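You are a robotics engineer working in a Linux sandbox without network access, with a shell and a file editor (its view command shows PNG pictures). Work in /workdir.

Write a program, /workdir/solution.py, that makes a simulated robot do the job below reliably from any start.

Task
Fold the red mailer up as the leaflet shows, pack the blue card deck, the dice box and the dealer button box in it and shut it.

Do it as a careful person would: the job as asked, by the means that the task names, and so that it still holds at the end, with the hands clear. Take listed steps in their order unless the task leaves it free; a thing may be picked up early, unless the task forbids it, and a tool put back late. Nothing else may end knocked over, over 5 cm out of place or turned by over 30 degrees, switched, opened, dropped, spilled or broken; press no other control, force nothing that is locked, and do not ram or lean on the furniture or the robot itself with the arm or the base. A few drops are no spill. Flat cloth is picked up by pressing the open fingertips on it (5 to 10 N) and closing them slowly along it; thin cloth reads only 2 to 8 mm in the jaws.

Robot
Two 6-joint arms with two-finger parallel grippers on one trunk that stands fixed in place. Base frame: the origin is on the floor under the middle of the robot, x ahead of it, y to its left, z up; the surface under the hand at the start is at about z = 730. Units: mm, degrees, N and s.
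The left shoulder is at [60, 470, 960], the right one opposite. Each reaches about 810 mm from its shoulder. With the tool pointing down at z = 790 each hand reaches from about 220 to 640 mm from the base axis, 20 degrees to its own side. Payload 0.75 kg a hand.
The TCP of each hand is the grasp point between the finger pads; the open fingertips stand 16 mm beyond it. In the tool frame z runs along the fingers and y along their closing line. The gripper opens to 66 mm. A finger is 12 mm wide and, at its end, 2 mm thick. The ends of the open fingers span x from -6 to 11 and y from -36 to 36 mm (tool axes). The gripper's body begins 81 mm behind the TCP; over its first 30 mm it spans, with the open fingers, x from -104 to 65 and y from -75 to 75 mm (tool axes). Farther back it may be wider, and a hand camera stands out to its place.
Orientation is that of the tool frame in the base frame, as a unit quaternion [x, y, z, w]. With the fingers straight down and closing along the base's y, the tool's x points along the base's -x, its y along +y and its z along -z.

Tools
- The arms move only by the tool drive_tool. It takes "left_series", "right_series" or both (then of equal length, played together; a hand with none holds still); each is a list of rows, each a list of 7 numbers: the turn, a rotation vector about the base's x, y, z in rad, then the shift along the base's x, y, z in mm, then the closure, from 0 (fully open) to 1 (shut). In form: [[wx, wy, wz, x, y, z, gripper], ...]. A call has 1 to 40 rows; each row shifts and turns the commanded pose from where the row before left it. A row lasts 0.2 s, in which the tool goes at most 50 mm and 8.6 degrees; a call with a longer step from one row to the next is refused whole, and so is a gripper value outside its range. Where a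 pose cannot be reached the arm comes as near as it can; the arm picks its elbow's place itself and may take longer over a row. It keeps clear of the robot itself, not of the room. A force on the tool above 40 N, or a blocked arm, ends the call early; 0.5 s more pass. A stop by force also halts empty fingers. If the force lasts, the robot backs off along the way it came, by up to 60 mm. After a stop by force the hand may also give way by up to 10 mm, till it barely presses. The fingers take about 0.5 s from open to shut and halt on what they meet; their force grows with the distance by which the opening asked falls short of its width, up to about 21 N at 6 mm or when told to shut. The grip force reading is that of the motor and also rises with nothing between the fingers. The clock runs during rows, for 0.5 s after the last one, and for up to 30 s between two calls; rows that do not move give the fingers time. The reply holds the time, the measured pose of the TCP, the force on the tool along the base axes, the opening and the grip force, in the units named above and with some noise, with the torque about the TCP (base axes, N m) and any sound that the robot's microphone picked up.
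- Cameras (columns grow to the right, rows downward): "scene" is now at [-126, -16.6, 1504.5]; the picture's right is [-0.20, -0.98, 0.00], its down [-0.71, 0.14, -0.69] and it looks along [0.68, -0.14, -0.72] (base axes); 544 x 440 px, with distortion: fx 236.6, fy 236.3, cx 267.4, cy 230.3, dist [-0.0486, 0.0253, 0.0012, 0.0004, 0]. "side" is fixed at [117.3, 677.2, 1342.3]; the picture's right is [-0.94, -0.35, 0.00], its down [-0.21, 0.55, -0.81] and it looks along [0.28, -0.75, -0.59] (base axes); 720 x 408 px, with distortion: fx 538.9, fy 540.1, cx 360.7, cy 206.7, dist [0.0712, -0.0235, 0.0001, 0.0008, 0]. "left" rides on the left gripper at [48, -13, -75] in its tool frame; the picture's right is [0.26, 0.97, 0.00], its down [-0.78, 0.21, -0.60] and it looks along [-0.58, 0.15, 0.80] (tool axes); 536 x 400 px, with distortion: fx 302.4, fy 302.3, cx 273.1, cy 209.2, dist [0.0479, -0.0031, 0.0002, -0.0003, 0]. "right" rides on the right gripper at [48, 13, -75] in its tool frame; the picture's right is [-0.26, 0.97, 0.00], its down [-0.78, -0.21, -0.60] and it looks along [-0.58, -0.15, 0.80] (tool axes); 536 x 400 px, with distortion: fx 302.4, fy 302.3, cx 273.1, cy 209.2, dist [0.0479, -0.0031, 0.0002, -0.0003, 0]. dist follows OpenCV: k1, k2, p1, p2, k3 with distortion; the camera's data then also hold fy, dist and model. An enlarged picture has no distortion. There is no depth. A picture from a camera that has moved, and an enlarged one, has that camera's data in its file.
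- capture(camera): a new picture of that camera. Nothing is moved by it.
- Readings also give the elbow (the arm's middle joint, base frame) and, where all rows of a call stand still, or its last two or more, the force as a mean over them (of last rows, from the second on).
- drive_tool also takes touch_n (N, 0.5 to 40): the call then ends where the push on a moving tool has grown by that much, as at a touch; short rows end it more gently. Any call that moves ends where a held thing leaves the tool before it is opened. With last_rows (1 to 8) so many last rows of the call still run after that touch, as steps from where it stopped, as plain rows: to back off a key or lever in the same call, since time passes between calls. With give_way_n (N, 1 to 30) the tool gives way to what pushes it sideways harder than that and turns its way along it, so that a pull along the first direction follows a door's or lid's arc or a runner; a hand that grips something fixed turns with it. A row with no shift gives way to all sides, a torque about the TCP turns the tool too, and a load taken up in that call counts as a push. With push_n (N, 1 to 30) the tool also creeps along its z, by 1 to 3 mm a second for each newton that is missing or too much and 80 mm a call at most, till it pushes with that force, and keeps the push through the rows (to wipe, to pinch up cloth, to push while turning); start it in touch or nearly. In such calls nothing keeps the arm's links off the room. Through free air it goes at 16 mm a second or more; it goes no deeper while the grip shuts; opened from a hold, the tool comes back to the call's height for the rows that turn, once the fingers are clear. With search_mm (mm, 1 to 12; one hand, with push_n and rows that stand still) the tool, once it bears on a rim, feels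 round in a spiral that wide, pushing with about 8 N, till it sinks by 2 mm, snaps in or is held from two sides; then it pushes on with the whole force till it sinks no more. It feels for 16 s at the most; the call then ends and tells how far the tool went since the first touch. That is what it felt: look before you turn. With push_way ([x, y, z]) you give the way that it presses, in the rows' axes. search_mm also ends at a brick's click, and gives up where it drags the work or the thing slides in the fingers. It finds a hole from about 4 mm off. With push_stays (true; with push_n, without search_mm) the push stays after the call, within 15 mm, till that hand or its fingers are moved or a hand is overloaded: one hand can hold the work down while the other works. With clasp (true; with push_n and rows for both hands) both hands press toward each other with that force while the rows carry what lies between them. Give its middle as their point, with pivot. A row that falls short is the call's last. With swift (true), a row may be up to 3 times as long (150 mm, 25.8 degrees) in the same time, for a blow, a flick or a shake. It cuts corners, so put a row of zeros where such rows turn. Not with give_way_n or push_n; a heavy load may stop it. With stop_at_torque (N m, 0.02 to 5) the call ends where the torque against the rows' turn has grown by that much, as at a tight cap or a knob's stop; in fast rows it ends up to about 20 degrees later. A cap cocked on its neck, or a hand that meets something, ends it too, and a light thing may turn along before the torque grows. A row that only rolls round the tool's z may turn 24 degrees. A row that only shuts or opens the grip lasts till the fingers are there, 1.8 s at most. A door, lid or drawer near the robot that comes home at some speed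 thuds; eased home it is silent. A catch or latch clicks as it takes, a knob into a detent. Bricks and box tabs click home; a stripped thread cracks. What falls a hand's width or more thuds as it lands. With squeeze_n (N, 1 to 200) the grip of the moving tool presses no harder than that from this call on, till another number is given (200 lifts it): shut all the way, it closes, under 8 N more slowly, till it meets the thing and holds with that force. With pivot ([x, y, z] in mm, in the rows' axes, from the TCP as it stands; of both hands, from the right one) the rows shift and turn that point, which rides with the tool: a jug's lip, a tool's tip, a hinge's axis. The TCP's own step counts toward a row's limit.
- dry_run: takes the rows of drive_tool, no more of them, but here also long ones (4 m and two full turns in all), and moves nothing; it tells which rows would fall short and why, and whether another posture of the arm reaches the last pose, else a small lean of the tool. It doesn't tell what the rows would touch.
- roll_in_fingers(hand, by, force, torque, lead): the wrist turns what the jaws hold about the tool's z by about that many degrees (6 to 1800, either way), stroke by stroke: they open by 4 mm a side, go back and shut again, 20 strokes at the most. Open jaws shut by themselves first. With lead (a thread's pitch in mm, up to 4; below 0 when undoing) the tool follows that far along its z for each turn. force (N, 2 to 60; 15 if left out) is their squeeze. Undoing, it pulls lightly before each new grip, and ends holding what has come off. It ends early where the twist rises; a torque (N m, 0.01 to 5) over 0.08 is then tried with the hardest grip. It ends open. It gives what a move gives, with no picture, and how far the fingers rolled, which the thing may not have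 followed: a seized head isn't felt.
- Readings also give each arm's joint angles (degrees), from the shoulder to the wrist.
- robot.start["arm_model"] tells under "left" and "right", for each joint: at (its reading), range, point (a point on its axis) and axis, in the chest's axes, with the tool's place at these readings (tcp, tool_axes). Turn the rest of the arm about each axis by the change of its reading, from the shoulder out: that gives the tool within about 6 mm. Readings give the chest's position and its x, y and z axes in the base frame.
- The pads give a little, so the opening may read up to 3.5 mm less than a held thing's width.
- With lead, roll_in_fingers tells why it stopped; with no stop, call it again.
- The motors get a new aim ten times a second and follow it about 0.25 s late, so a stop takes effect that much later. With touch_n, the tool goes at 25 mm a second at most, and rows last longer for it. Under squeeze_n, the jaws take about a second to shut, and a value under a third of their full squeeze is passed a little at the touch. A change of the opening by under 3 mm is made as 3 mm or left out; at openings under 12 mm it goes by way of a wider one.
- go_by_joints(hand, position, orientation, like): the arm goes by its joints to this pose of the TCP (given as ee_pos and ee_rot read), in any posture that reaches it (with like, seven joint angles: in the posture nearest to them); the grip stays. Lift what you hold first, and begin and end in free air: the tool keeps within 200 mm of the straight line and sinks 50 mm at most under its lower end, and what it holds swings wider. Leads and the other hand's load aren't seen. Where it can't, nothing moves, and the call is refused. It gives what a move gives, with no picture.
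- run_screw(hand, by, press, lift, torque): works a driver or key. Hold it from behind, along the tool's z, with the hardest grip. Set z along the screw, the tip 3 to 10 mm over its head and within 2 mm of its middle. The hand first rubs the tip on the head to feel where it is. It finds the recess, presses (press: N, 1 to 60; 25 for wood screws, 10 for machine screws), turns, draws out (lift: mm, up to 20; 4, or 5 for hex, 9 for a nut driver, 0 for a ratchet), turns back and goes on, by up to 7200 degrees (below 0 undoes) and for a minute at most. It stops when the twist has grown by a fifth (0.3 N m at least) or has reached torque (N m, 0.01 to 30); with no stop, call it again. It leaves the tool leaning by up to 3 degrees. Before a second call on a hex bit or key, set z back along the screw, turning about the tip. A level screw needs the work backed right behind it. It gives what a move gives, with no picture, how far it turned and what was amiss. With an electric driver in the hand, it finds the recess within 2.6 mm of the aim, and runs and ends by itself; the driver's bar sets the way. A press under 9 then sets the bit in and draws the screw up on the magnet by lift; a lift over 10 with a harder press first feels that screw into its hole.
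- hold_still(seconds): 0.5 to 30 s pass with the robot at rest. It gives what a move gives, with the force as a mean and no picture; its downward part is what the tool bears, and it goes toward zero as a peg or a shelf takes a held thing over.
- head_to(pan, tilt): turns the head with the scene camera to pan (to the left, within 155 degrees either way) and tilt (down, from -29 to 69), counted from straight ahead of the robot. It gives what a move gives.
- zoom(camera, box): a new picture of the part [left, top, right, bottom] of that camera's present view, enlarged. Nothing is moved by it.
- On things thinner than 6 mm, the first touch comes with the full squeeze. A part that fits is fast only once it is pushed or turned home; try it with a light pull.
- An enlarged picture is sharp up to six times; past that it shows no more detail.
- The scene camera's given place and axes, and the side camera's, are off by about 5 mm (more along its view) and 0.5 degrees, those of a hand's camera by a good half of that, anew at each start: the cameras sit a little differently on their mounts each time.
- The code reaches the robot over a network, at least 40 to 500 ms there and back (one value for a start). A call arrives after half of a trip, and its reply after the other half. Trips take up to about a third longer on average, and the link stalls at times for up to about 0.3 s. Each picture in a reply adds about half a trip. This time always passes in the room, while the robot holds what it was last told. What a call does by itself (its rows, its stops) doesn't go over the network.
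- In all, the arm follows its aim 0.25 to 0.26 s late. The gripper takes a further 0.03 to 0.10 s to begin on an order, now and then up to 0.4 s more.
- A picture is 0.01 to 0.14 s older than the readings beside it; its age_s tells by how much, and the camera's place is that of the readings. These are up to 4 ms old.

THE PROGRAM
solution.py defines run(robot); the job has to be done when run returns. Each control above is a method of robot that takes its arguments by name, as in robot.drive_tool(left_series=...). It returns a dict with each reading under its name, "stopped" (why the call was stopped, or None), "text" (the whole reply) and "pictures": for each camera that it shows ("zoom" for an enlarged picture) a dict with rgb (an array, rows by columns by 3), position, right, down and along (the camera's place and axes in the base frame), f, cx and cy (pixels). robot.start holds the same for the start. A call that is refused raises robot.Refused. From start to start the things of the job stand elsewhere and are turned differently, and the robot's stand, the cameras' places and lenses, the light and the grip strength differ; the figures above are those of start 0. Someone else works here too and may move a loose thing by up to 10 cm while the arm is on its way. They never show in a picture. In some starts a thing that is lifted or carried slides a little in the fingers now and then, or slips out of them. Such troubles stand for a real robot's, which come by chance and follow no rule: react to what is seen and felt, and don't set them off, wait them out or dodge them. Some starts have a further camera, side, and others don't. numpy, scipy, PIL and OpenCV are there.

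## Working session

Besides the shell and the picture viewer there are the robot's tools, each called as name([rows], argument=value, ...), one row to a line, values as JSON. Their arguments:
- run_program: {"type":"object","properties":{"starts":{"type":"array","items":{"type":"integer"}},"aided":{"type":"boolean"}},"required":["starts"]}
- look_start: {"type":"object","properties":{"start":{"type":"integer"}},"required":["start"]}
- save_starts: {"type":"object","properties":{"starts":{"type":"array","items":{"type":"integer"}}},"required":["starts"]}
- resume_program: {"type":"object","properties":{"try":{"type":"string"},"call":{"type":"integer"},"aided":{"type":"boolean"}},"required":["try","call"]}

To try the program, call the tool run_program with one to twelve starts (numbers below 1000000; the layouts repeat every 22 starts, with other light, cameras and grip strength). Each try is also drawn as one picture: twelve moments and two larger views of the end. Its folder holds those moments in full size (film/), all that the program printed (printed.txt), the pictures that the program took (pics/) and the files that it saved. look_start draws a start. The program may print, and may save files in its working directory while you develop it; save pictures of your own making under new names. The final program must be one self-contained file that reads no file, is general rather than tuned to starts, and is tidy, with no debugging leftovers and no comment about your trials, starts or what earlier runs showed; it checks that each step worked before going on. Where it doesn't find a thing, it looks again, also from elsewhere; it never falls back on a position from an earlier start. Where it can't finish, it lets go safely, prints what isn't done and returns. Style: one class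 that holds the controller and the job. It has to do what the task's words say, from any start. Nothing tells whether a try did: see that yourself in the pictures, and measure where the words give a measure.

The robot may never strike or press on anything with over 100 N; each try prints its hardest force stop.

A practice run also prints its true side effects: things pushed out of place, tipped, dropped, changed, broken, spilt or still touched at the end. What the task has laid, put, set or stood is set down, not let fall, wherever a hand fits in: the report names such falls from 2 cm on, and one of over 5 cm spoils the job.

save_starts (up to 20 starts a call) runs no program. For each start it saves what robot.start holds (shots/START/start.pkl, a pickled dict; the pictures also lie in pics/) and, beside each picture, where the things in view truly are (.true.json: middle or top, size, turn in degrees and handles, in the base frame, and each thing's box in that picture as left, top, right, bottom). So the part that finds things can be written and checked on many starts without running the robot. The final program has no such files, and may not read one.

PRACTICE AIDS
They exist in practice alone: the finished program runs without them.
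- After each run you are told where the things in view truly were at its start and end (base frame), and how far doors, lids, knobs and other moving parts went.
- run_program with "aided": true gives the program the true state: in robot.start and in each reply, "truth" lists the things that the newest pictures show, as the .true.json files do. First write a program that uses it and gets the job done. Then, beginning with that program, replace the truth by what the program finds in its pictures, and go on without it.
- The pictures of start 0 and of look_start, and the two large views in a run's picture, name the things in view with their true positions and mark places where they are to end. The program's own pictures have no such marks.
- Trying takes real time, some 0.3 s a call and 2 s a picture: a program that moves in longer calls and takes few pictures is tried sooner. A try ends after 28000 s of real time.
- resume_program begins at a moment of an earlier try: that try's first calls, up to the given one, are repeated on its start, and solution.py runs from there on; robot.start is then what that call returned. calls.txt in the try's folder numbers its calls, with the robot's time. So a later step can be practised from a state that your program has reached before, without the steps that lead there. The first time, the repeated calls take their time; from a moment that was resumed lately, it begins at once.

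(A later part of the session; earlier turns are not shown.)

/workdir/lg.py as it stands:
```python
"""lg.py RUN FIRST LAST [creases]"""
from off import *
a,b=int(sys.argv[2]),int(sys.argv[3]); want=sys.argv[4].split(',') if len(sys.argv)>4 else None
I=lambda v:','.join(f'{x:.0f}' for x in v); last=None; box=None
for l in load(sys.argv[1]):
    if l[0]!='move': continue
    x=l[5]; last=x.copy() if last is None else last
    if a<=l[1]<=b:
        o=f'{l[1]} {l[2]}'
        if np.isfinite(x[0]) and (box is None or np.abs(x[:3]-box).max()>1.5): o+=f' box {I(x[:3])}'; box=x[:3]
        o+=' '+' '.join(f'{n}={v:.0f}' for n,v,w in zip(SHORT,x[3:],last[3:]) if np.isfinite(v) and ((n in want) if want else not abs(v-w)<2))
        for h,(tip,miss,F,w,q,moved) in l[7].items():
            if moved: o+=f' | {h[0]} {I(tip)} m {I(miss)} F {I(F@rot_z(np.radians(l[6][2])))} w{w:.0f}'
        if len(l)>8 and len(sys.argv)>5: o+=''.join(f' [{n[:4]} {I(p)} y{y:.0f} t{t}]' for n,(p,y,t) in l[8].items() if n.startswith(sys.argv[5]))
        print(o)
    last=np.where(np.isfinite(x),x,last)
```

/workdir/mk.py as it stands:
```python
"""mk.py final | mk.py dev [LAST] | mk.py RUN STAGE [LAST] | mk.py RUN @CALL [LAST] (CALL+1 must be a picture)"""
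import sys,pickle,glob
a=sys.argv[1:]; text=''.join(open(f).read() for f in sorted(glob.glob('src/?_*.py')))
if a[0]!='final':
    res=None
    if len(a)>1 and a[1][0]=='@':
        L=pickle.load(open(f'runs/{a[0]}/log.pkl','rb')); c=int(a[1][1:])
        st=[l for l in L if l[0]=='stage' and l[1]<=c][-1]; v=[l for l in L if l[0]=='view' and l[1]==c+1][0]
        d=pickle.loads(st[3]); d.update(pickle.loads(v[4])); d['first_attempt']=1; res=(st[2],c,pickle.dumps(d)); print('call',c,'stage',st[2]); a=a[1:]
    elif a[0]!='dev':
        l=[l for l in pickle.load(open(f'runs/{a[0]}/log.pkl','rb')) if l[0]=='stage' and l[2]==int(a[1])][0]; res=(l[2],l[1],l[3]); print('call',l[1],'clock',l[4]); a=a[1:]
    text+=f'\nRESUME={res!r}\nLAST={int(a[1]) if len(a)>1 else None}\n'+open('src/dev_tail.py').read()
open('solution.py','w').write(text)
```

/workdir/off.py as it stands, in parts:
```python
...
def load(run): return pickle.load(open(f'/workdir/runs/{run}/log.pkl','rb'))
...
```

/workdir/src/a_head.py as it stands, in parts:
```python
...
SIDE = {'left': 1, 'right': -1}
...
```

```bash
cd /workdir && cat runs/083_start114/say.txt | cut -c1-260 | tail -50; python lg.py 083_start114 325 500 F "" | grep -vE "retire|release" | cut -c1-230 | sed -n 10,70p
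```

```text
 326 t796 look pack [0.93] [360.7  -3.    0.2] err [10.7 -1.   0.2] F=89 B=90 LID=-11 TK=19 LFE=90 LBE=90 LO=90 LT=90(-5) LI=90(+5) RFE=90 RBE=90 RO=90 RT=90(-3) RI=90(+4)
327 in box blue card deck None (array([168.8, 402.3,   9. ]), -90.0, 0)
328 found blue card deck [536. 402.   0.] ([528.0, 400.0, 739.0], -90.0, 0)
 336 t812 look pack [0.93] [360.8  -3.    0.2] err [10.8 -1.   0.2] F=89 B=90 LID=-11 TK=19 LFE=90 LBE=90 LO=90 LT=90(-5) LI=90(+5) RFE=90 RBE=90 RO=90 RT=90(-3) RI=90(+4)
337 in box blue card deck None (array([231.7, 457.2,   9. ]), -82.0, 0)
338 found blue card deck [599.6 457.8   8. ] ([591.0, 455.0, 739.0], -82.0, 0)
 351 t837 look bring_in [0.92] [360.8  -3.    0.2] err [10.8 -1.   0.2] F=89 B=90 LID=-11 TK=19 LFE=90 LBE=90 LO=90 LT=90(-5) LI=90(+5) RFE=90 RBE=90 RO=90 RT=90 RI=90(+4)
  !! 354 carry 1855 ['heard: thud']
== dropped blue card deck [('blue card deck', array([-17.6,  54. ,  12. ]), -90.0, 0), ('dice box', array([ 168.2, -340.5,    9. ]), -180.0, 0), ('dealer button box', array([ 164.9, -441.5,    8. ]), 0.0, 0)]
 362 t855 look pack [0.89] [360.7  -3.    0.2] err [10.7 -1.   0.2] F=89 B=90 LID=-11 TK=19 LFE=90 LBE=90 LO=90 LT=90(-5) LI=90(+5) RFE=90 RBE=90 RO=90 RT=90(-3) RI=90(+4)
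363 in box blue card deck [-7.8 25.  -0.2] (array([-17.5,  54. ,  12. ]), -90.0, 0)
 370 t872 look pack [0.89] [353.5  13.6  -4.4] err [10.5 -1.4  0.6] F=89 B=90 LID=-12 TK=19 LFE=90 LBE=90 LO=90 LT=90(-5) LI=90(+5) RFE=90 RBE=90 RO=90 RT=90(-3) RI=90(+4)
371 in box blue card deck [-7.5 23.2  0.4] (array([-17.6,  52.2,  12. ]), -94.0, 0)
 378 t888 look pack [0.88] [348.   28.  -10.4] err [10.  -1.   0.6] F=89 B=90 LID=-12 TK=19 LFE=90 LBE=90 LO=90 LT=90(-5) LI=90(+5) RFE=90 RBE=90 RO=90 RT=90(-3) RI=90(+4)
379 in box blue card deck [-7.6 23.2  0.4] (array([-17.3,  49.7,  12. ]), -100.0, 0)
 381 t893 look hover [0.9] [347.8  28.1 -10.4] err [ 9.8 -0.9  0.6] F=89 B=90 LID=-12 TK=19 LFE=90 LBE=90 LO=90 LT=90(-5) LI=90(+5) RFE=90 RBE=90 RO=90 RT=90(-3) RI=90(+4)
 390 t908 look pack [0.89] [356.8   1.   -0.4] err [10.8 -1.   0.6] F=90 B=90 LID=-12 TK=19 LFE=90 LBE=90 LO=90 LT=90(-4) LI=90(+5) RFE=90 RBE=90 RO=90 RT=90(-3) RI=90(+4)
391 in box blue card deck [-6.4 23.   0.4] (array([-17.1,  51.9,  12. ]), -90.0, 0)
 397 t924 look pack [0.89] [351.7  12.6  -5.8] err [10.7 -1.4  0.2] F=90 B=90 LID=-12 TK=19 LFE=90 LBE=90 LO=90 LT=90(-4) LI=90(+5) RFE=90 RBE=90 RO=90 RT=90(-3) RI=90(+4)
398 in box blue card deck [-6.8 23.  -0.2] (array([-17. ,  50.9,  12. ]), -96.0, 0)
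 399 t924 look pack [0.9] [351.7  12.7  -5.8] err [10.7 -1.3  0.2] F=90 B=90 LID=-12 TK=19 LFE=90 LBE=90 LO=90 LT=90(-4) LI=90(+5) RFE=90 RBE=90 RO=90 RT=90(-3) RI=90(+4)
400 in box dice box None (array([ 213.3, -335.9,    9. ]), -180.0, 0)
401 found dice box [ 543. -344.  180.] ([530.0, -343.0, 739.0], -180.0, 0)
 414 t948 look bring_in [0.89] [351.9  12.7  -5.8] err [10.9 -1.3  0.2] F=90 B=90 LID=-12 TK=18 LFE=90 LBE=90 LO=90 LT=90 LI=90(+5) RFE=90 RBE=90 RO=90 RT=90(-3) RI=90(+4)
== dropped dice box [('blue card deck', array([-17.1,  50.9,  12. ]), -96.0, 0), ('dice box', array([-20.2, -46.9,  12. ]), 174.0, 180), ('dealer button box', array([ 220.4, -436.6,    8. ]), 0.0, 0)]
 426 t966 look pack [0.88] [351.8  12.7  -5.8] err [10.8 -1.3  0.2] F=90 B=90 LID=-12 TK=19 LFE=90 LBE=90 LO=90 LT=90(-4) LI=90(+5) RFE=90 RBE=90 RO=90 RT=90(-3) RI=90(+4)
427 in box dice box None (array([-20.2, -47. ,  12. ]), 174.0, 180)

  File "solution.py", line 1731, in persist
    if step():
       ~~~~^^
  File "solution.py", line 1831, in later
    s.attempt += k; return step()
                           ~~~~^^
  File "solution.py", line 1527, in pack
    self.bring_in(name)
    ~~~~~~~~~~~~~^^^^^^
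  File "solution.py", line 1487, in bring_in
    hand = 'left' if self.find_thing(name)[1] > 0 else 'right'
                     ~~~~~~~~~~~~~~~^^^^^^
  File "solution.py", line 1821, in find_thing
    r = super().find_thing(name); t = [t for t in s.robot.truth or [] if t['name'] == name]
  File "solution.py", line 873, in find_thing
    raise RuntimeError(f'the {name} is not found')
RuntimeError: the dice box is not found

347 grasp F=89 | l 242,460,3 m 0,1,-0 F -10,0,4 w66 [blue 232,457,9 y-82 t0] [dice 168,-341,9 y-180 t0] [deal 165,-442,8 y0 t0]
348 grasp F=89 | l 244,461,3 m 2,2,-1 F -6,1,3 w57 [blue 234,459,9 y-82 t0] [dice 168,-341,9 y-180 t0] [deal 165,-442,8 y0 t0]
349 grasp F=89 | l 242,462,18 m 1,3,-2 F 10,-1,-6 w57 [blue 232,460,24 y-82 t0] [dice 168,-341,9 y-180 t0] [deal 165,-442,8 y0 t0]
350 carry F=89 | l -10,197,30 m -2,2,-2 F -4,6,2 w57 [blue -20,198,37 y-90 t0] [dice 168,-341,9 y-180 t0] [deal 165,-442,8 y0 t0]
352 carry F=89 | l -10,191,96 m 0,1,1 F 0,1,-7 w57 [blue -20,192,103 y-90 t1] [dice 168,-341,9 y-180 t0] [deal 165,-442,8 y0 t0]
353 carry F=89 | l -8,53,95 m -2,-2,-0 F -5,10,0 w57 [blue -18,54,102 y-90 t0] [dice 168,-341,9 y-180 t0] [deal 165,-442,8 y0 t0]
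354 carry F=89 | l -7,53,95 m -1,-2,0 F 0,0,0 w66 [blue -18,54,12 y-90 t0] [dice 168,-341,9 y-180 t0] [deal 165,-442,8 y0 t0]
355 carry F=89 | l -7,52,97 m -1,-3,1 F -3,6,-1 w0 [blue -18,54,12 y-90 t0] [dice 168,-341,9 y-180 t0] [deal 165,-442,8 y0 t0]
356 carry F=89 | l -3,27,95 m 1,-1,0 F -6,12,1 w0 [blue -18,54,12 y-90 t0] [dice 168,-341,9 y-180 t0] [deal 165,-442,8 y0 t0]
357 carry F=89 | l -4,28,94 m -1,-0,-1 F 6,-12,-4 w0 [blue -18,54,12 y-90 t0] [dice 168,-341,9 y-180 t0] [deal 165,-442,8 y0 t0]
364 shift_in_box F=89 | l -6,53,108 m -0,-0,3 F -3,10,1 w66 [blue -18,54,12 y-90 t0] [dice 168,-341,9 y-180 t0] [deal 165,-442,8 y0 t0]
365 shift_in_box F=89 | l -6,51,105 m 0,-2,0 F -2,3,2 w66 [blue -18,54,12 y-90 t0] [dice 168,-341,9 y-180 t0] [deal 165,-442,8 y0 t0]
366 grasp box 344,13,-4 F=89 | l 0,54,30 m 0,1,-0 F -2,2,4 w66 [blue -20,68,12 y-94 t0] [dice 168,-341,9 y-180 t0] [deal 165,-442,8 y0 t0]
367 grasp F=89 | l 2,51,22 m 1,-1,15 F -9,9,23 w66 [blue -19,69,12 y-94 t0] [dice 168,-341,9 y-180 t0] [deal 165,-442,8 y0 t0]
372 shift_in_box F=89 | l -7,53,104 m -1,2,-1 F -5,8,1 w66 [blue -18,52,12 y-94 t0] [dice 203,-342,9 y-180 t0] [deal 208,-443,8 y0 t0]
373 grasp box 338,27,-9 F=89 | l 0,50,31 m 0,-1,1 F -4,4,4 w66 [blue -19,63,12 y-98 t0] [dice 203,-342,9 y-180 t0] [deal 208,-443,8 y0 t0]
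374 grasp F=89 | l 1,51,30 m 1,-1,-0 F -0,-0,3 w66 [blue -19,64,12 y-99 t0] [dice 203,-342,9 y-180 t0] [deal 208,-443,8 y0 t0]
375 grasp box 338,28,-11 F=89 | l 4,51,22 m 3,-1,14 F -8,10,24 w66 [blue -18,65,12 y-100 t0] [dice 203,-342,9 y-180 t0] [deal 208,-443,8 y0 t0]
380 carry_box F=89 | r -69,-28,109 m -1,-3,3 F -3,-14,-0 w46 [blue -17,50,12 y-100 t0] [dice 246,-332,9 y-180 t0] [deal 261,-432,8 y0 t0]
382 carry_box F=89 | r -55,-24,87 m 6,1,0 F -4,-13,0 w46 [blue -17,50,12 y-100 t0] [dice 246,-332,9 y-180 t0] [deal 261,-432,8 y0 t0]
383 carry_box F=89 | r -65,-24,83 m -4,1,-3 F 4,17,-3 w46 [blue -17,50,12 y-100 t0] [dice 246,-332,9 y-180 t0] [deal 261,-432,8 y0 t0]
384 carry_box F=89 | r -58,-27,86 m 2,-2,-1 F 0,-0,-5 w46 [blue -17,50,12 y-100 t0] [dice 246,-332,9 y-180 t0] [deal 261,-432,8 y0 t0]
385 carry_box F=89 | r -62,-22,49 m -2,3,6 F 1,2,3 w46 [blue -17,50,12 y-100 t0] [dice 246,-332,9 y-180 t0] [deal 261,-432,8 y0 t0]
386 carry_box box 336,29,-11 F=89 | r -61,-23,48 m -2,2,4 F -1,-2,4 w2 [blue -17,50,12 y-101 t0] [dice 246,-332,9 y-180 t0] [deal 261,-432,8 y0 t0]
387 carry_box box 346,3,-1 F=90 | r -61,-20,48 m -3,4,4 F 5,13,-2 w2 [blue -17,53,12 y-90 t0] [dice 172,-343,9 y-180 t0] [deal 169,-444,8 y0 t0]
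392 shift_in_box F=90 | l -7,53,104 m -1,2,-1 F -5,9,2 w66 [blue -17,52,12 y-90 t0] [dice 176,-343,9 y-180 t0] [deal 173,-444,8 y0 t0]
393 grasp box 341,13,-5 F=90 | l -1,50,31 m -1,-1,1 F -4,7,5 w66 [blue -19,63,12 y-94 t0] [dice 176,-343,9 y-180 t0] [deal 173,-444,8 y0 t0]
394 grasp F=90 | l 5,48,22 m 5,-3,15 F -5,5,20 w66 [blue -15,63,12 y-96 t0] [dice 176,-343,9 y-180 t0] [deal 173,-444,8 y0 t0]
402 pick  | r 159,-342,103 m -4,0,-2 F -7,-5,1 w58 [blue -17,51,12 y-96 t0] [dice 213,-336,9 y-180 t0] [deal 220,-437,8 y0 t0]
404 pick  | r 198,-340,44 m -1,-1,2 F -8,-3,3 w58 [blue -17,51,12 y-96 t0] [dice 213,-336,9 y-180 t0] [deal 220,-437,8 y0 t0]
405 pick  | r 202,-339,42 m 3,1,-0 F -9,-3,3 w58 [blue -17,51,12 y-96 t0] [dice 213,-336,9 y-180 t0] [deal 220,-437,8 y0 t0]
406 pick  | r 200,-340,42 m 1,-0,0 F 8,3,-5 w58 [blue -17,51,12 y-96 t0] [dice 213,-336,9 y-180 t0] [deal 220,-437,8 y0 t0]
408 grasp  | r 223,-339,27 m -0,-2,0 F -10,-3,3 w58 [blue -17,51,12 y-96 t0] [dice 213,-336,9 y-180 t0] [deal 220,-437,8 y0 t0]
409 grasp  | r 224,-337,27 m 0,-1,-0 F -8,-5,4 w58 [blue -17,51,12 y-96 t0] [dice 213,-336,9 y-180 t0] [deal 220,-437,8 y0 t0]
410 grasp  | r 225,-335,6 m 1,2,2 F -6,-3,4 w58 [blue -17,51,12 y-96 t0] [dice 213,-336,9 y-180 t0] [deal 220,-437,8 y0 t0]
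411 grasp  | r 227,-334,7 m 4,3,3 F -2,-3,3 w35 [blue -17,51,12 y-96 t0] [dice 215,-334,10 y179 t1] [deal 220,-437,8 y0 t0]
412 grasp  | r 226,-335,20 m 2,2,0 F 6,3,-8 w35 [blue -17,51,12 y-96 t0] [dice 213,-335,23 y179 t0] [deal 220,-437,8 y0 t0]
413 carry F=90 | r -8,-194,31 m -0,1,-1 F -3,-7,3 w35 [blue -17,51,12 y-96 t0] [dice -20,-195,31 y174 t1] [deal 220,-437,8 y0 t0]
415 carry F=90 | r -10,-189,95 m 0,1,0 F -0,-1,-6 w35 [blue -17,51,12 y-96 t0] [dice -21,-190,96 y173 t1] [deal 220,-437,8 y0 t0]
416 carry F=90 | r -8,-76,98 m -2,-2,3 F -3,-11,0 w35 [blue -17,51,12 y-96 t0] [dice -19,-77,98 y173 t0] [deal 220,-437,8 y0 t0]
417 carry F=90 | r -8,-76,98 m -2,-1,3 F -4,-10,1 w66 [blue -17,51,12 y-96 t0] [dice -20,-47,12 y174 t180] [deal 220,-437,8 y0 t0]
418 carry F=90 | r -8,-76,99 m -2,-1,3 F -1,-7,-1 w0 [blue -17,51,12 y-96 t0] [dice -20,-47,12 y174 t180] [deal 220,-437,8 y0 t0]
419 carry F=90 | r -5,-39,99 m -1,-1,4 F -5,-11,0 w0 [blue -17,51,12 y-96 t0] [dice -20,-47,12 y174 t180] [deal 220,-437,8 y0 t0]
420 carry F=90 | r -5,-36,96 m -1,2,1 F -4,-10,2 w0 [blue -17,51,12 y-96 t0] [dice -20,-47,12 y174 t180] [deal 220,-437,8 y0 t0]
421 carry F=90 | r -1,-37,96 m 3,1,1 F -4,-9,2 w0 [blue -17,51,12 y-96 t0] [dice -20,-47,12 y174 t180] [deal 220,-437,8 y0 t0]
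```

```bash
cd /workdir && python - <<'E'
from off import *
import glob, os
tot={}; n=0
for d in sorted(glob.glob('runs/0[5-7]*')):
    if not os.path.exists(d+'/log.pkl') or int(d[5:8])<57: continue
    try: L=[l for l in load(d[5:]) if l[0]=='move']
    except Exception as e: continue
    if not L or len(L[0])<9: continue
    held={}
    for a,b in zip(L,L[1:]):
        for h in SIDE:
            if not b[7][h][5]: continue
            w0,w1=a[7][h][3],b[7][h][3]
            if b[2] in ('carry','grasp','lay_in','set_aside') and a[2] in ('carry','grasp') and 30<w0<59:
                key=(b[2], 'high' if max(a[7][h][0][2],b[7][h][0][2])>60 else 'low')
                if b[2]!='grasp' or a[7][h][0][2]<10 and abs(w0-w1)<3 or w1<20: tot[key]=tot.get(key,0)+b[4]-a[4]
                if w1<20: print(d[5:], b[1], b[2], b[3], h, 'tip', a[7][h][0].round(), '->', b[7][h][0].round(), 'dt', round(b[4]-a[4],1))
print({k:round(v) for k,v in tot.items()})
E
```

```text
070_start60 334 grasp 872 right tip [ 189. -473.    4.] -> [ 189. -472.    4.] dt 1.8
{('grasp', 'low'): 445, ('carry', 'low'): 1733, ('set_aside', 'low'): 402, ('carry', 'high'): 1868, ('lay_in', 'low'): 417}
```

```bash
cd /workdir && grep -H "held thing\|thud" runs/0[5-7]*/say.txt | grep -E "carry|grasp|goto|lay_in|set_aside" | cut -c1-150 | awk -F: '{print}' | tail -40
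```

```text
runs/057_start2/say.txt:  !! 49 goto 552 ['stopped in row 10 (left hand): the held thing left the tool; the commanded pose is now the measured one']
runs/057_start6/say.txt:  !! 67 goto 552 ['stopped in row 4 (right hand): the held thing left the tool; the commanded pose is now the measured one']
runs/057_start6/say.txt:  !! 154 goto 552 ['stopped in row 5 (right hand): the held thing left the tool; the commanded pose is now the measured one']
runs/058_start6/say.txt:  !! 65 goto 569 ['stopped in row 5 (right hand): the held thing left the tool; the commanded pose is now the measured one']
runs/058_start9/say.txt:  !! 328 goto 569 ['stopped in row 13 (left hand): the held thing left the tool; the commanded pose is now the measured one']
runs/059_start7/say.txt:  !! 50 goto 572 ['stopped in row 11 (left hand): the held thing left the tool; the commanded pose is now the measured one']
runs/059_start9/say.txt:  !! 52 goto 572 ['stopped in row 14 (left hand): the held thing left the tool; the commanded pose is now the measured one']
runs/077_start121/say.txt:  !! 318 goto 597 ['stopped in row 10 (left hand): the held thing left the tool; the commanded pose is now the measured one'
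runs/077_start122/say.txt:  !! 53 goto 597 ['stopped in row 5 (left hand): the held thing left the tool; the commanded pose is now the measured one']
runs/078_start114/say.txt:  !! 88 goto 597 ['stopped in row 5 (right hand): the held thing left the tool; the commanded pose is now the measured one']
```

```bash
cd /workdir && for a in "057_start2 49 blue" "057_start6 67 d" "058_start9 328 blue" "059_start7 50 blue" "059_start9 52 blue" "077_start121 318 blue" "077_start122 53 blue" "078_start114 88 deal"; do set -- $a; echo "-- $a"; python lg.py $1 $(($2-2)) $(($2+1)) X $3 2>/dev/null | cut -c1-170; done
```

```text
-- 057_start2 49 blue
47 pick box 296,-7,30  | l 263,134,4 m 0,-1,-0 F -4,6,2 w57
48 pick  | l 263,134,19 m 1,-1,-1 F 2,-3,-6 w57
50 move  | l 409,238,35 m -1,-1,-1 F -1,0,3 w0
50 clear_table  | l 409,238,35 m -1,-1,-1 F -1,0,3 w0
-- 057_start6 67 d
65 pick box 277,-158,30  | r -20,-280,3 m -1,2,-1 F 1,-1,4 w57
66 pick  | r -19,-279,19 m -1,2,-1 F 5,-1,-6 w57
68 move  | r 80,-381,37 m -1,2,1 F -9,5,2 w0
68 clear_table  | r 80,-381,37 m -1,2,1 F -9,5,2 w0
-- 058_start9 328 blue
326 grasp box 368,-3,0  | l 177,401,6 m 2,1,2 F -6,2,5 w57 [blue 180,399,9 y89 t0]
327 grasp  | l 175,400,20 m 0,-0,0 F 10,-2,-7 w57 [blue 177,398,23 y89 t0]
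329 move  | l -11,197,31 m -2,1,-1 F -5,7,3 w0 [blue 70,281,9 y90 t0]
329 carry  | l -11,197,31 m -2,1,-1 F -5,7,3 w0 [blue 70,281,9 y90 t0]
-- 059_start7 50 blue
48 grasp box 352,54,-40  | l 29,299,5 m 1,0,1 F -8,-2,5 w57 [blue 30,298,9 y141 t0]
49 grasp  | l 27,299,17 m -0,0,-3 F 13,3,-7 w57 [blue 29,298,21 y141 t0]
51 move  | l -73,385,33 m -2,-1,-3 F 9,4,-5 w0 [blue -19,334,9 y118 t0]
51 carry  | l -73,385,33 m -2,-1,-3 F 9,4,-5 w0 [blue -19,334,9 y118 t0]
-- 059_start9 52 blue
50 grasp box 313,-12,-26  | l -46,353,4 m -1,1,0 F -2,-1,7 w57 [blue -40,352,9 y162 t0]
51 grasp  | l -49,353,18 m -3,0,-2 F 6,-0,-7 w57 [blue -43,352,22 y162 t1]
53 move  | l 28,469,35 m -1,-1,-1 F -10,-4,2 w0 [blue -1,415,9 y122 t0]
53 carry  | l 28,469,35 m -1,-1,-1 F -10,-4,2 w0 [blue -1,415,9 y122 t0]
-- 077_start121 318 blue
316 grasp box 364,7,3  | l 190,394,5 m 2,2,1 F -8,1,3 w57 [blue 184,401,9 y92 t0]
317 grasp  | l 186,395,18 m -1,3,-2 F 4,-0,-6 w57 [blue 180,401,21 y92 t1]
319 move  | l -9,197,29 m -0,2,-3 F -4,6,3 w0 | r -74,-393,194 m -1,-0,-2 F -6,-3,-1 w29 [blue 104,322,9 y92 t0]
319 carry  | l -9,197,29 m -0,2,-3 F -4,6,3 w0 [blue 104,322,9 y92 t0]
-- 077_start122 53 blue
51 grasp box 264,22,-18  | l 151,354,4 m -1,-1,-0 F 0,-0,6 w57 [blue 148,354,9 y-142 t0]
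52 grasp  | l 148,354,15 m -4,-1,-5 F 6,-1,-6 w57 [blue 146,353,21 y-143 t1]
54 move  | l 146,445,34 m -1,-0,-2 F 10,2,-4 w0 | r 158,-388,179 m -1,-0,-2 F -5,-3,-1 w66 [blue 146,360,9 y-137 t0]
54 carry  | l 146,445,34 m -1,-0,-2 F 10,2,-4 w0 [blue 146,360,9 y-137 t0]
-- 078_start114 88 deal
86 grasp box 273,-51,-20  | r 117,-230,5 m 1,0,1 F -2,-1,5 w53 [deal 106,-234,9 y23 t0]
87 grasp  | r 117,-232,22 m 1,-1,2 F 1,-1,-6 w53 [deal 106,-235,25 y23 t0]
89 move  | l -138,432,182 m -1,0,-2 F -6,-1,-1 w66 | r 53,-296,34 m 3,1,-2 F 1,1,2 w0 [deal 80,-258,8 y21 t0]
89 experiment  | r 53,-296,34 m 3,1,-2 F 1,1,2 w0 [deal 80,-258,8 y21 t0]
```

```bash
cd /workdir; python mk.py final; wc solution.py; awk 'length>120' solution.py | wc -l; grep -nE "print\(|open\(|pickle|truth|say\(|start[ _]?[0-9]|run [0-9]|TODO|debug" solution.py; python -m pyflakes solution.py 2>&1 | head; sed -n 1,140p solution.py
```

```text
 1750 11656 91000 solution.py
0
1429:                print(f'The {hand} wall stands, but not both of its tabs were heard to lock.')
1744:                print(f'Stopped: {trouble}. Not done: ' + ', '.join(name for name, _ in plan[k:]) + '.')
1746:        print('The mailer is folded, packed and shut.')
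python3.13: No module named pyflakes
"""Folds the red mailer, packs the three things into it and shuts it.

Lengths are in mm, forces in N. The mailer's own axes have their origin under the middle of its floor:
u runs toward the lid, v to the left and w up. A waypoint is (position, orientation, closure, force).
"""
from contextlib import suppress
from functools import partial

import cv2
import numpy as np
from scipy.ndimage import map_coordinates
from scipy.optimize import least_squares
from scipy.spatial.transform import Rotation

SIDE = {'left': 1, 'right': -1}
OTHER = {'left': 'right', 'right': 'left'}
TABLE = 730.0
UP = np.array([0.0, 0.0, 1.0])

# The arm: link lengths, and per joint its friction band, its sag under weight and its give under a push.
UPPER, UPPER_BEND, FORE, HAND = np.hypot(300, 60), np.arctan2(60, 300), 300.0, 199.75
PLAY = np.radians([0.29, 0.63, 0.38, 0.12, 0.12, 0.27])
SAG = np.radians([0, 0.21, 0.15, 1.1, 0.3, 0])
GIVE = 1 / np.array([100.0, 265, 300, 100, 80, 20])
OPENING, TIP = 66.0, 16.0
PLATE_EDGE = [(183, -900, 810), (183, 900, 810), (0, 900, 810), (0, -900, 810)]

# Poses of the left hand from which it looks at the flat blank to find its own errors: place, fingers, closing line.
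SURVEY = [((420, 280, 890), (0.34, -0.93, -0.17), (-0.76, -0.37, 0.54)),
          ((400, 130, 890), (-0.66, -0.38, -0.64), (-0.44, 0.89, -0.08)),
          ((280, 30, 905), (0.06, -0.07, -1.0), (-0.17, 0.98, -0.08)),
          ((380, 80, 890), (0.54, 0.45, -0.71), (0.64, -0.77, 0.0)),
          ((440, 100, 925), (0.06, -0.07, -1.0), (0.17, -0.98, 0.08)),
          ((320, 180, 915), (0.0, -0.5, -0.87), (0.77, 0.56, -0.32)),
          ((310, 270, 890), (-0.17, -0.97, -0.17), (-0.56, 0.24, -0.79))]

# How large the errors of arms and cameras may be, and the passes of a fit from afar: blur and reach in pixels.
ARM_SPREAD = np.r_[np.radians([2] * 6), np.radians([0.01, 0.15, 0.15, 0.4, 0.4, 0.4]), 2, 2, 2]
CAMERA_SPREAD = {'hand': np.repeat([2.5, np.radians(0.35)], 3), 'scene': np.repeat([6, np.radians(0.6)], 3)}
FIRST_PASSES = [(6, 48), (4, 28), (2, 12), (1, 6), (1, 4)]

# The card's thickness, the x that it must stay short of to spare the leaflet, and the two poses it is worked in.
CARD = 3.0
FAR_LIMIT = 606
CROSSWISE, SQUARE = np.array([355.0, -10.0, 89.0]), np.array([358.0, 0.0, 0.0])

# The tool's tilt, the bearing of that tilt and its roll, by the angle of the ear that it pushes.
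EAR_SWEEP = {'front': [(-25, 20, -90, 0), (10, 42, -90, 0), (35, 42, -90, 0), (70, 32, -95, 30), (110, 26, -125, 70),
                       (160, 27, -152, 90)],
             'back': [(0, 46, -90, 0), (50, 42, -88, 0), (90, 24, -85, 25), (120, 17, -40, 55), (160, 25, -25, 75)]}

# The things to pack: their size, where each goes in the mailer, and how well a picture must match its top.
THINGS = {'blue card deck': (89, 58, 18), 'dice box': (88, 36, 18), 'dealer button box': (54, 54, 17)}
BERTHS = {'blue card deck': (0, 28, 3), 'dice box': (0, -38, 3), 'dealer button box': (0, 28, 21)}
LIKENESS = {'blue card deck': 0.45, 'dice box': 0.52, 'dealer button box': 0.57}


# ---- Geometry and the arm's model

def unit(v):
    v = np.asarray(v, float)
    return v / np.linalg.norm(v)


def turn(vector):
    return cv2.Rodrigues(np.asarray(vector, float))[0]


def turn_of(matrix):
    return Rotation.from_matrix(matrix).as_rotvec()


def rot_x(a):
    c, s = np.cos(a), np.sin(a)
    return np.array([[1, 0, 0], [0, c, -s], [0, s, c]])


def rot_y(a):
    c, s = np.cos(a), np.sin(a)
    return np.array([[c, 0, s], [0, 1, 0], [-s, 0, c]])


def rot_z(a):
    c, s = np.cos(a), np.sin(a)
    return np.array([[c, -s, 0], [s, c, 0], [0, 0, 1]])


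def frame(z, y):
    """The tool's orientation with its fingers along z, closing as nearly along y as may be."""
    z = unit(z)
    y = unit(np.asarray(y, float) - z * np.dot(y, z))
    return np.column_stack([np.cross(y, z), y, z])


def lean(tilt, toward):
    """The direction that leans from straight down by `tilt` degrees toward the bearing `toward`."""
    t, a = np.radians([tilt, toward])
    return np.array([np.sin(t) * np.cos(a), np.sin(t) * np.sin(a), -np.cos(t)])


def wrap(angle, period=360):
    return (angle + period / 2) % period - period / 2


def chain(hand, q):
    """The TCP, the tool's orientation, and a point on and the direction of each joint's axis."""
    s = -SIDE[hand]
    shoulder_turn = rot_z(s * q[0])
    fore_turn = shoulder_turn @ rot_y(q[1] + q[2])
    wrist_turn = fore_turn @ rot_z(s * q[3])
    R = wrist_turn @ rot_y(q[4]) @ rot_z(s * q[5])
    shoulder = np.array([60.0, -470.0 * s, 960.0])
    elbow = shoulder + (shoulder_turn @ rot_y(q[1] + UPPER_BEND))[:, 2] * UPPER
    wrist = elbow + fore_turn[:, 2] * FORE
    axes = [s * UP, shoulder_turn[:, 1], shoulder_turn[:, 1], s * fore_turn[:, 2], wrist_turn[:, 1], s * R[:, 2]]
    return wrist + R[:, 2] * HAND, R, np.array([shoulder, shoulder, elbow, wrist, wrist, wrist]), np.array(axes)


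def forward(hand, q):
    return chain(hand, q)[:2]


def inverse(hand, p, R):
    """The joint angles that bring the TCP to p with the orientation R, elbow up."""
    s = -SIDE[hand]
    w = p - R[:, 2] * HAND - [60.0, -470.0 * s, 960.0]
    heading, out = np.arctan2(w[1], w[0]), np.hypot(w[0], w[1])
    bend = np.arccos(np.clip((w @ w - UPPER ** 2 - FORE ** 2) / (2 * UPPER * FORE), -1, 1))
    slant = np.arctan2(out, w[2]) - np.arctan2(FORE * np.sin(bend), UPPER + FORE * np.cos(bend))
    M = (rot_z(heading) @ rot_y(slant + bend)).T @ R
    return np.array([s * heading, slant - UPPER_BEND, bend + UPPER_BEND, s * np.arctan2(M[1, 2], M[0, 2]),
                     np.arccos(np.clip(M[2, 2], -1, 1)), s * np.arctan2(M[2, 1], -M[2, 0])])


def weight_torque(hand, q):
    """The torque (N m) of the arm's own weight at each joint."""
    p, R, at, axes = chain(hand, q)
    torque = np.zeros(6)
    for centre, mass, n in (((at[1] + at[2]) / 2, 0.9, 2), ((at[2] + at[3]) / 2, 0.7, 3),
                            (p + R @ [-15, 0, -110], 0.7, 6)):
```

run_program(starts=[130,131,133,135,137,139,141,143,145,147,149,151])

```text
start 130: the program ran to its end; ended at 1140 s after 498 calls; force stops 0; side effects: none; picture: runs/084_start130/film.png
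truly, at the start (base frame, mm): red mailer middle [272.0, -11.0, 731.0], turned -86.0 degrees; blue card deck middle [454.0, 244.0, 739.0], turned 160.0 degrees; red mailer inside top [276.0, -11.0, 733.0], turned -86.0 degrees; dice box middle [560.0, -228.0, 739.0], turned -46.0 degrees; dealer button box middle [440.0, -202.0, 738.0], turned 30.0 degrees; red mailer left outer wall middle [263.0, 121.0, 731.0], turned to -0.0 degrees (shut 90.0, open 0.0); red mailer left back ear middle [355.0, 116.0, 731.0], turned to 0.0 degrees (shut 90.0, open 0.0); red mailer left wall top middle [261.0, 158.0, 731.0], turned to 0.0 degrees (shut 90.0, open 0.0); red mailer back wall middle [365.0, -5.0, 731.0], turned to -0.0 degrees (shut 90.0, open 0.0); red mailer left front ear middle [173.0, 104.0, 731.0], turned to -0.0 degrees (shut 90.0, open 0.0); red mailer right wall top middle [284.0, -181.0, 731.0], turned to 0.0 degrees (shut 90.0, open 0.0); red mailer right outer wall middle [281.0, -143.0, 731.0], turned to -0.0 degrees (shut 90.0, open 0.0); red mailer front wall middle [180.0, -17.0, 731.0], turned to 0.0 degrees (shut 90.0, open 0.0); red mailer right inner wall middle [286.0, -217.0, 731.0], turned to 0.0 degrees (shut 90.0, open 0.0); red mailer right back ear middle [372.0, -126.0, 731.0], turned to 0.0 degrees (shut 90.0, open 0.0); red mailer left inner wall middle [258.0, 195.0, 731.0], turned to 0.0 degrees (shut 90.0, open 0.0)
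truly, at the end (base frame, mm): red mailer middle [366.0, 3.0, 731.0], turned -91.0 degrees; blue card deck middle [373.0, 27.0, 742.0], turned 89.0 degrees; red mailer inside top [370.0, 3.0, 733.0], turned -91.0 degrees; dice box middle [370.0, -33.0, 742.0], turned -1.0 degrees; dealer button box middle [368.0, 30.0, 759.0], turned -1.0 degrees; red mailer left wall top middle [367.0, 98.0, 799.0], turned to 92.9 degrees (shut 90.0, open 0.0); red mailer right wall top middle [364.0, -92.0, 799.0], turned to 91.2 degrees (shut 90.0, open 0.0); red mailer left front ear middle [334.0, 98.0, 765.0], turned to 89.5 degrees (shut 90.0, open 0.0); red mailer left outer wall middle [367.0, 101.0, 766.0], turned to 89.6 degrees (shut 90.0, open 0.0); red mailer right front ear middle [331.0, -92.0, 765.0], turned to 89.5 degrees (shut 90.0, open 0.0); red mailer right outer wall middle [364.0, -96.0, 766.0], turned to 89.6 degrees (shut 90.0, open 0.0); red mailer left inner wall middle [367.0, 94.0, 766.0], turned to 86.4 degrees (shut 90.0, open 0.0); red mailer right inner wall middle [364.0, -88.0, 766.0], turned to 88.2 degrees (shut 90.0, open 0.0); red mailer left lid wing middle [368.0, 89.0, 772.0], turned to 92.3 degrees (shut 90.0, open 0.0); red mailer right back ear middle [396.0, -93.0, 764.0], turned to 89.5 degrees (shut 90.0, open 0.0); red mailer right lid wing middle [366.0, -80.0, 772.0], turned to 99.5 degrees (shut 90.0, open 0.0)
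truly, parts that move: red mailer left outer wall turns from 90 (shut) to 0 (open) degrees: -0 at the start, -0.1 to 90.4 on the way, 89.6 at the end; red mailer left back ear turns from 90 (shut) to 0 (open) degrees: 0 at the start, -16.5 to 157.1 on the way, 89.5 at the end; red mailer left wall top turns from 90 (shut) to 0 (open) degrees: 0 at the start, -0.9 to 99.7 on the way, 92.9 at the end; red mailer back wall turns from 90 (shut) to 0 (open) degrees: -0 at the start, -0.1 to 143.1 on the way, 91.1 at the end; red mailer left front ear turns from 90 (shut) to 0 (open) degrees: -0 at the start, -75.4 to 163.2 on the way, 89.5 at the end; red mailer right wall top turns from 90 (shut) to 0 (open) degrees: 0 at the start, -0.6 to 99.2 on the way, 91.2 at the end; red mailer right outer wall turns from 90 (shut) to 0 (open) degrees: -0 at the start, -0.1 to 90.4 on the way, 89.6 at the end; red mailer front wall turns from 90 (shut) to 0 (open) degrees: 0 at the start, 0 to 160.7 on the way, 89.2 at the end
The mailer is folded, packed and shut.

start 131: the program ran to its end; ended at 1090 s after 458 calls; force stops 0; side effects: none; picture: runs/084_start131/film.png
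truly, at the start (base frame, mm): red mailer middle [307.0, -73.0, 731.0], turned -113.0 degrees; blue card deck middle [485.0, 153.0, 739.0], turned -135.0 degrees; red mailer inside top [311.0, -75.0, 733.0], turned -113.0 degrees; dice box middle [560.0, -341.0, 739.0], turned 73.0 degrees; dealer button box middle [416.0, -405.0, 738.0], turned -39.0 degrees; red mailer left outer wall middle [358.0, 49.0, 731.0], turned to -0.0 degrees (shut 90.0, open 0.0); red mailer right lid wing middle [434.0, -248.0, 731.0], turned to 0.0 degrees (shut 90.0, open 0.0); red mailer left wall top middle [372.0, 84.0, 731.0], turned to 0.0 degrees (shut 90.0, open 0.0); red mailer left back ear middle [438.0, 4.0, 731.0], turned to 0.0 degrees (shut 90.0, open 0.0); red mailer left front ear middle [269.0, 74.0, 731.0], turned to -0.0 degrees (shut 90.0, open 0.0); red mailer left inner wall middle [386.0, 118.0, 731.0], turned to 0.0 degrees (shut 90.0, open 0.0); red mailer right back ear middle [345.0, -220.0, 731.0], turned to 0.0 degrees (shut 90.0, open 0.0); red mailer back wall middle [393.0, -109.0, 731.0], turned to -0.0 degrees (shut 90.0, open 0.0); red mailer front wall middle [221.0, -37.0, 731.0], turned to 0.0 degrees (shut 90.0, open 0.0); red mailer right inner wall middle [227.0, -264.0, 731.0], turned to 0.0 degrees (shut 90.0, open 0.0); red mailer left lid wing middle [520.0, -40.0, 731.0], turned to 0.0 degrees (shut 90.0, open 0.0)
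truly, at the end (base frame, mm): red mailer middle [361.0, 6.0, 731.0], turned -92.0 degrees; blue card deck middle [366.0, 32.0, 742.0], turned -91.0 degrees; red mailer inside top [365.0, 6.0, 733.0], turned -92.0 degrees; dice box middle [359.0, -34.0, 742.0], turned -2.0 degrees; dealer button box middle [365.0, 36.0, 759.0], turned -3.0 degrees; red mailer left wall top middle [364.0, 101.0, 799.0], turned to 93.3 degrees (shut 90.0, open 0.0); red mailer left front ear middle [331.0, 102.0, 764.0], turned to 89.5 degrees (shut 90.0, open 0.0); red mailer left outer wall middle [364.0, 104.0, 766.0], turned to 89.6 degrees (shut 90.0, open 0.0); red mailer right wall top middle [358.0, -89.0, 799.0], turned to 92.4 degrees (shut 90.0, open 0.0); red mailer left inner wall middle [364.0, 97.0, 766.0], turned to 86.1 degrees (shut 90.0, open 0.0); red mailer left lid wing middle [365.0, 92.0, 772.0], turned to 92.4 degrees (shut 90.0, open 0.0); red mailer left back ear middle [396.0, 100.0, 764.0], turned to 89.5 degrees (shut 90.0, open 0.0); red mailer right front ear middle [325.0, -88.0, 764.0], turned to 89.5 degrees (shut 90.0, open 0.0); red mailer right outer wall middle [358.0, -93.0, 766.0], turned to 89.6 degrees (shut 90.0, open 0.0); red mailer right inner wall middle [358.0, -86.0, 766.0], turned to 87.0 degrees (shut 90.0, open 0.0); red mailer right lid wing middle [360.0, -77.0, 772.0], turned to 99.3 degrees (shut 90.0, open 0.0)
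truly, parts that move: red mailer left outer wall turns from 90 (shut) to 0 (open) degrees: -0 at the start, -0.2 to 90.4 on the way, 89.6 at the end; red mailer right lid wing turns from 90 (shut) to 0 (open) degrees: 0 at the start, 0 to 172 on the way, 99.3 at the end; red mailer left wall top turns from 90 (shut) to 0 (open) degrees: 0 at the start, -0.6 to 99.9 on the way, 93.3 at the end; red mailer left back ear turns from 90 (shut) to 0 (open) degrees: 0 at the start, -18.2 to 160.1 on the way, 89.5 at the end; red mailer left front ear turns from 90 (shut) to 0 (open) degrees: -0 at the start, -67.8 to 163.1 on the way, 89.5 at the end; red mailer left inner wall turns from 90 (shut) to 0 (open) degrees: 0 at the start, -0.3 to 110.8 on the way, 86.1 at the end; red mailer right back ear turns from 90 (shut) to 0 (open) degrees: 0 at the start, -18.2 to 158.4 on the way, 89.5 at the end; red mailer back wall turns from 90 (shut) to 0 (open) degrees: -0 at the start, -0 to 143.8 on the way, 91.1 at the end
The mailer is folded, packed and shut.

start 133: the program ran to its end; ended at 1227 s after 486 calls; force stops 1, the hardest at 40 N; side effects: none; picture: runs/084_start133/film.png
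truly, at the start (base frame, mm): red mailer middle [331.0, -42.0, 731.0], turned -110.0 degrees; blue card deck middle [550.0, 213.0, 739.0], turned 22.0 degrees; red mailer inside top [335.0, -43.0, 733.0], turned -110.0 degrees; dice box middle [581.0, -295.0, 739.0], turned 27.0 degrees; dealer button box middle [440.0, -313.0, 738.0], turned -1.0 degrees; red mailer left outer wall middle [377.0, 82.0, 731.0], turned to -0.0 degrees (shut 90.0, open 0.0); red mailer left wall top middle [390.0, 117.0, 731.0], turned to 0.0 degrees (shut 90.0, open 0.0); red mailer left front ear middle [288.0, 104.0, 731.0], turned to -0.0 degrees (shut 90.0, open 0.0); red mailer left inner wall middle [403.0, 152.0, 731.0], turned to 0.0 degrees (shut 90.0, open 0.0); red mailer left back ear middle [460.0, 40.0, 731.0], turned to 0.0 degrees (shut 90.0, open 0.0); red mailer front wall middle [245.0, -10.0, 731.0], turned to 0.0 degrees (shut 90.0, open 0.0); red mailer back wall middle [419.0, -74.0, 731.0], turned to -0.0 degrees (shut 90.0, open 0.0); red mailer right lid wing middle [466.0, -211.0, 731.0], turned to 0.0 degrees (shut 90.0, open 0.0); red mailer right back ear middle [375.0, -188.0, 731.0], turned to 0.0 degrees (shut 90.0, open 0.0); red mailer right inner wall middle [260.0, -236.0, 731.0], turned to 0.0 degrees (shut 90.0, open 0.0); red mailer right wall top middle [273.0, -201.0, 731.0], turned to 0.0 degrees (shut 90.0, open 0.0)
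truly, at the end (base frame, mm): red mailer middle [368.0, 3.0, 731.0], turned -91.0 degrees; blue card deck middle [366.0, 30.0, 742.0], turned 88.0 degrees; red mailer inside top [372.0, 3.0, 733.0], turned -91.0 degrees; dice box middle [369.0, -35.0, 742.0], turned 0.0 degrees; dealer button box middle [370.0, 31.0, 759.0], turned -2.0 degrees; red mailer left wall top middle [369.0, 98.0, 799.0], turned to 90.8 degrees (shut 90.0, open 0.0); red mailer right wall top middle [367.0, -93.0, 799.0], turned to 91.8 degrees (shut 90.0, open 0.0); red mailer left front ear middle [336.0, 98.0, 765.0], turned to 89.5 degrees (shut 90.0, open 0.0); red mailer left outer wall middle [369.0, 101.0, 766.0], turned to 89.6 degrees (shut 90.0, open 0.0); red mailer right front ear middle [333.0, -92.0, 765.0], turned to 89.5 degrees (shut 90.0, open 0.0); red mailer right outer wall middle [366.0, -96.0, 766.0], turned to 89.6 degrees (shut 90.0, open 0.0); red mailer left inner wall middle [369.0, 94.0, 766.0], turned to 88.6 degrees (shut 90.0, open 0.0); red mailer left lid wing middle [370.0, 88.0, 772.0], turned to 94.4 degrees (shut 90.0, open 0.0); red mailer left back ear middle [401.0, 97.0, 764.0], turned to 89.5 degrees (shut 90.0, open 0.0); red mailer right inner wall middle [367.0, -89.0, 766.0], turned to 87.6 degrees (shut 90.0, open 0.0); red mailer right lid wing middle [368.0, -80.0, 772.0], turned to 99.0 degrees (shut 90.0, open 0.0)
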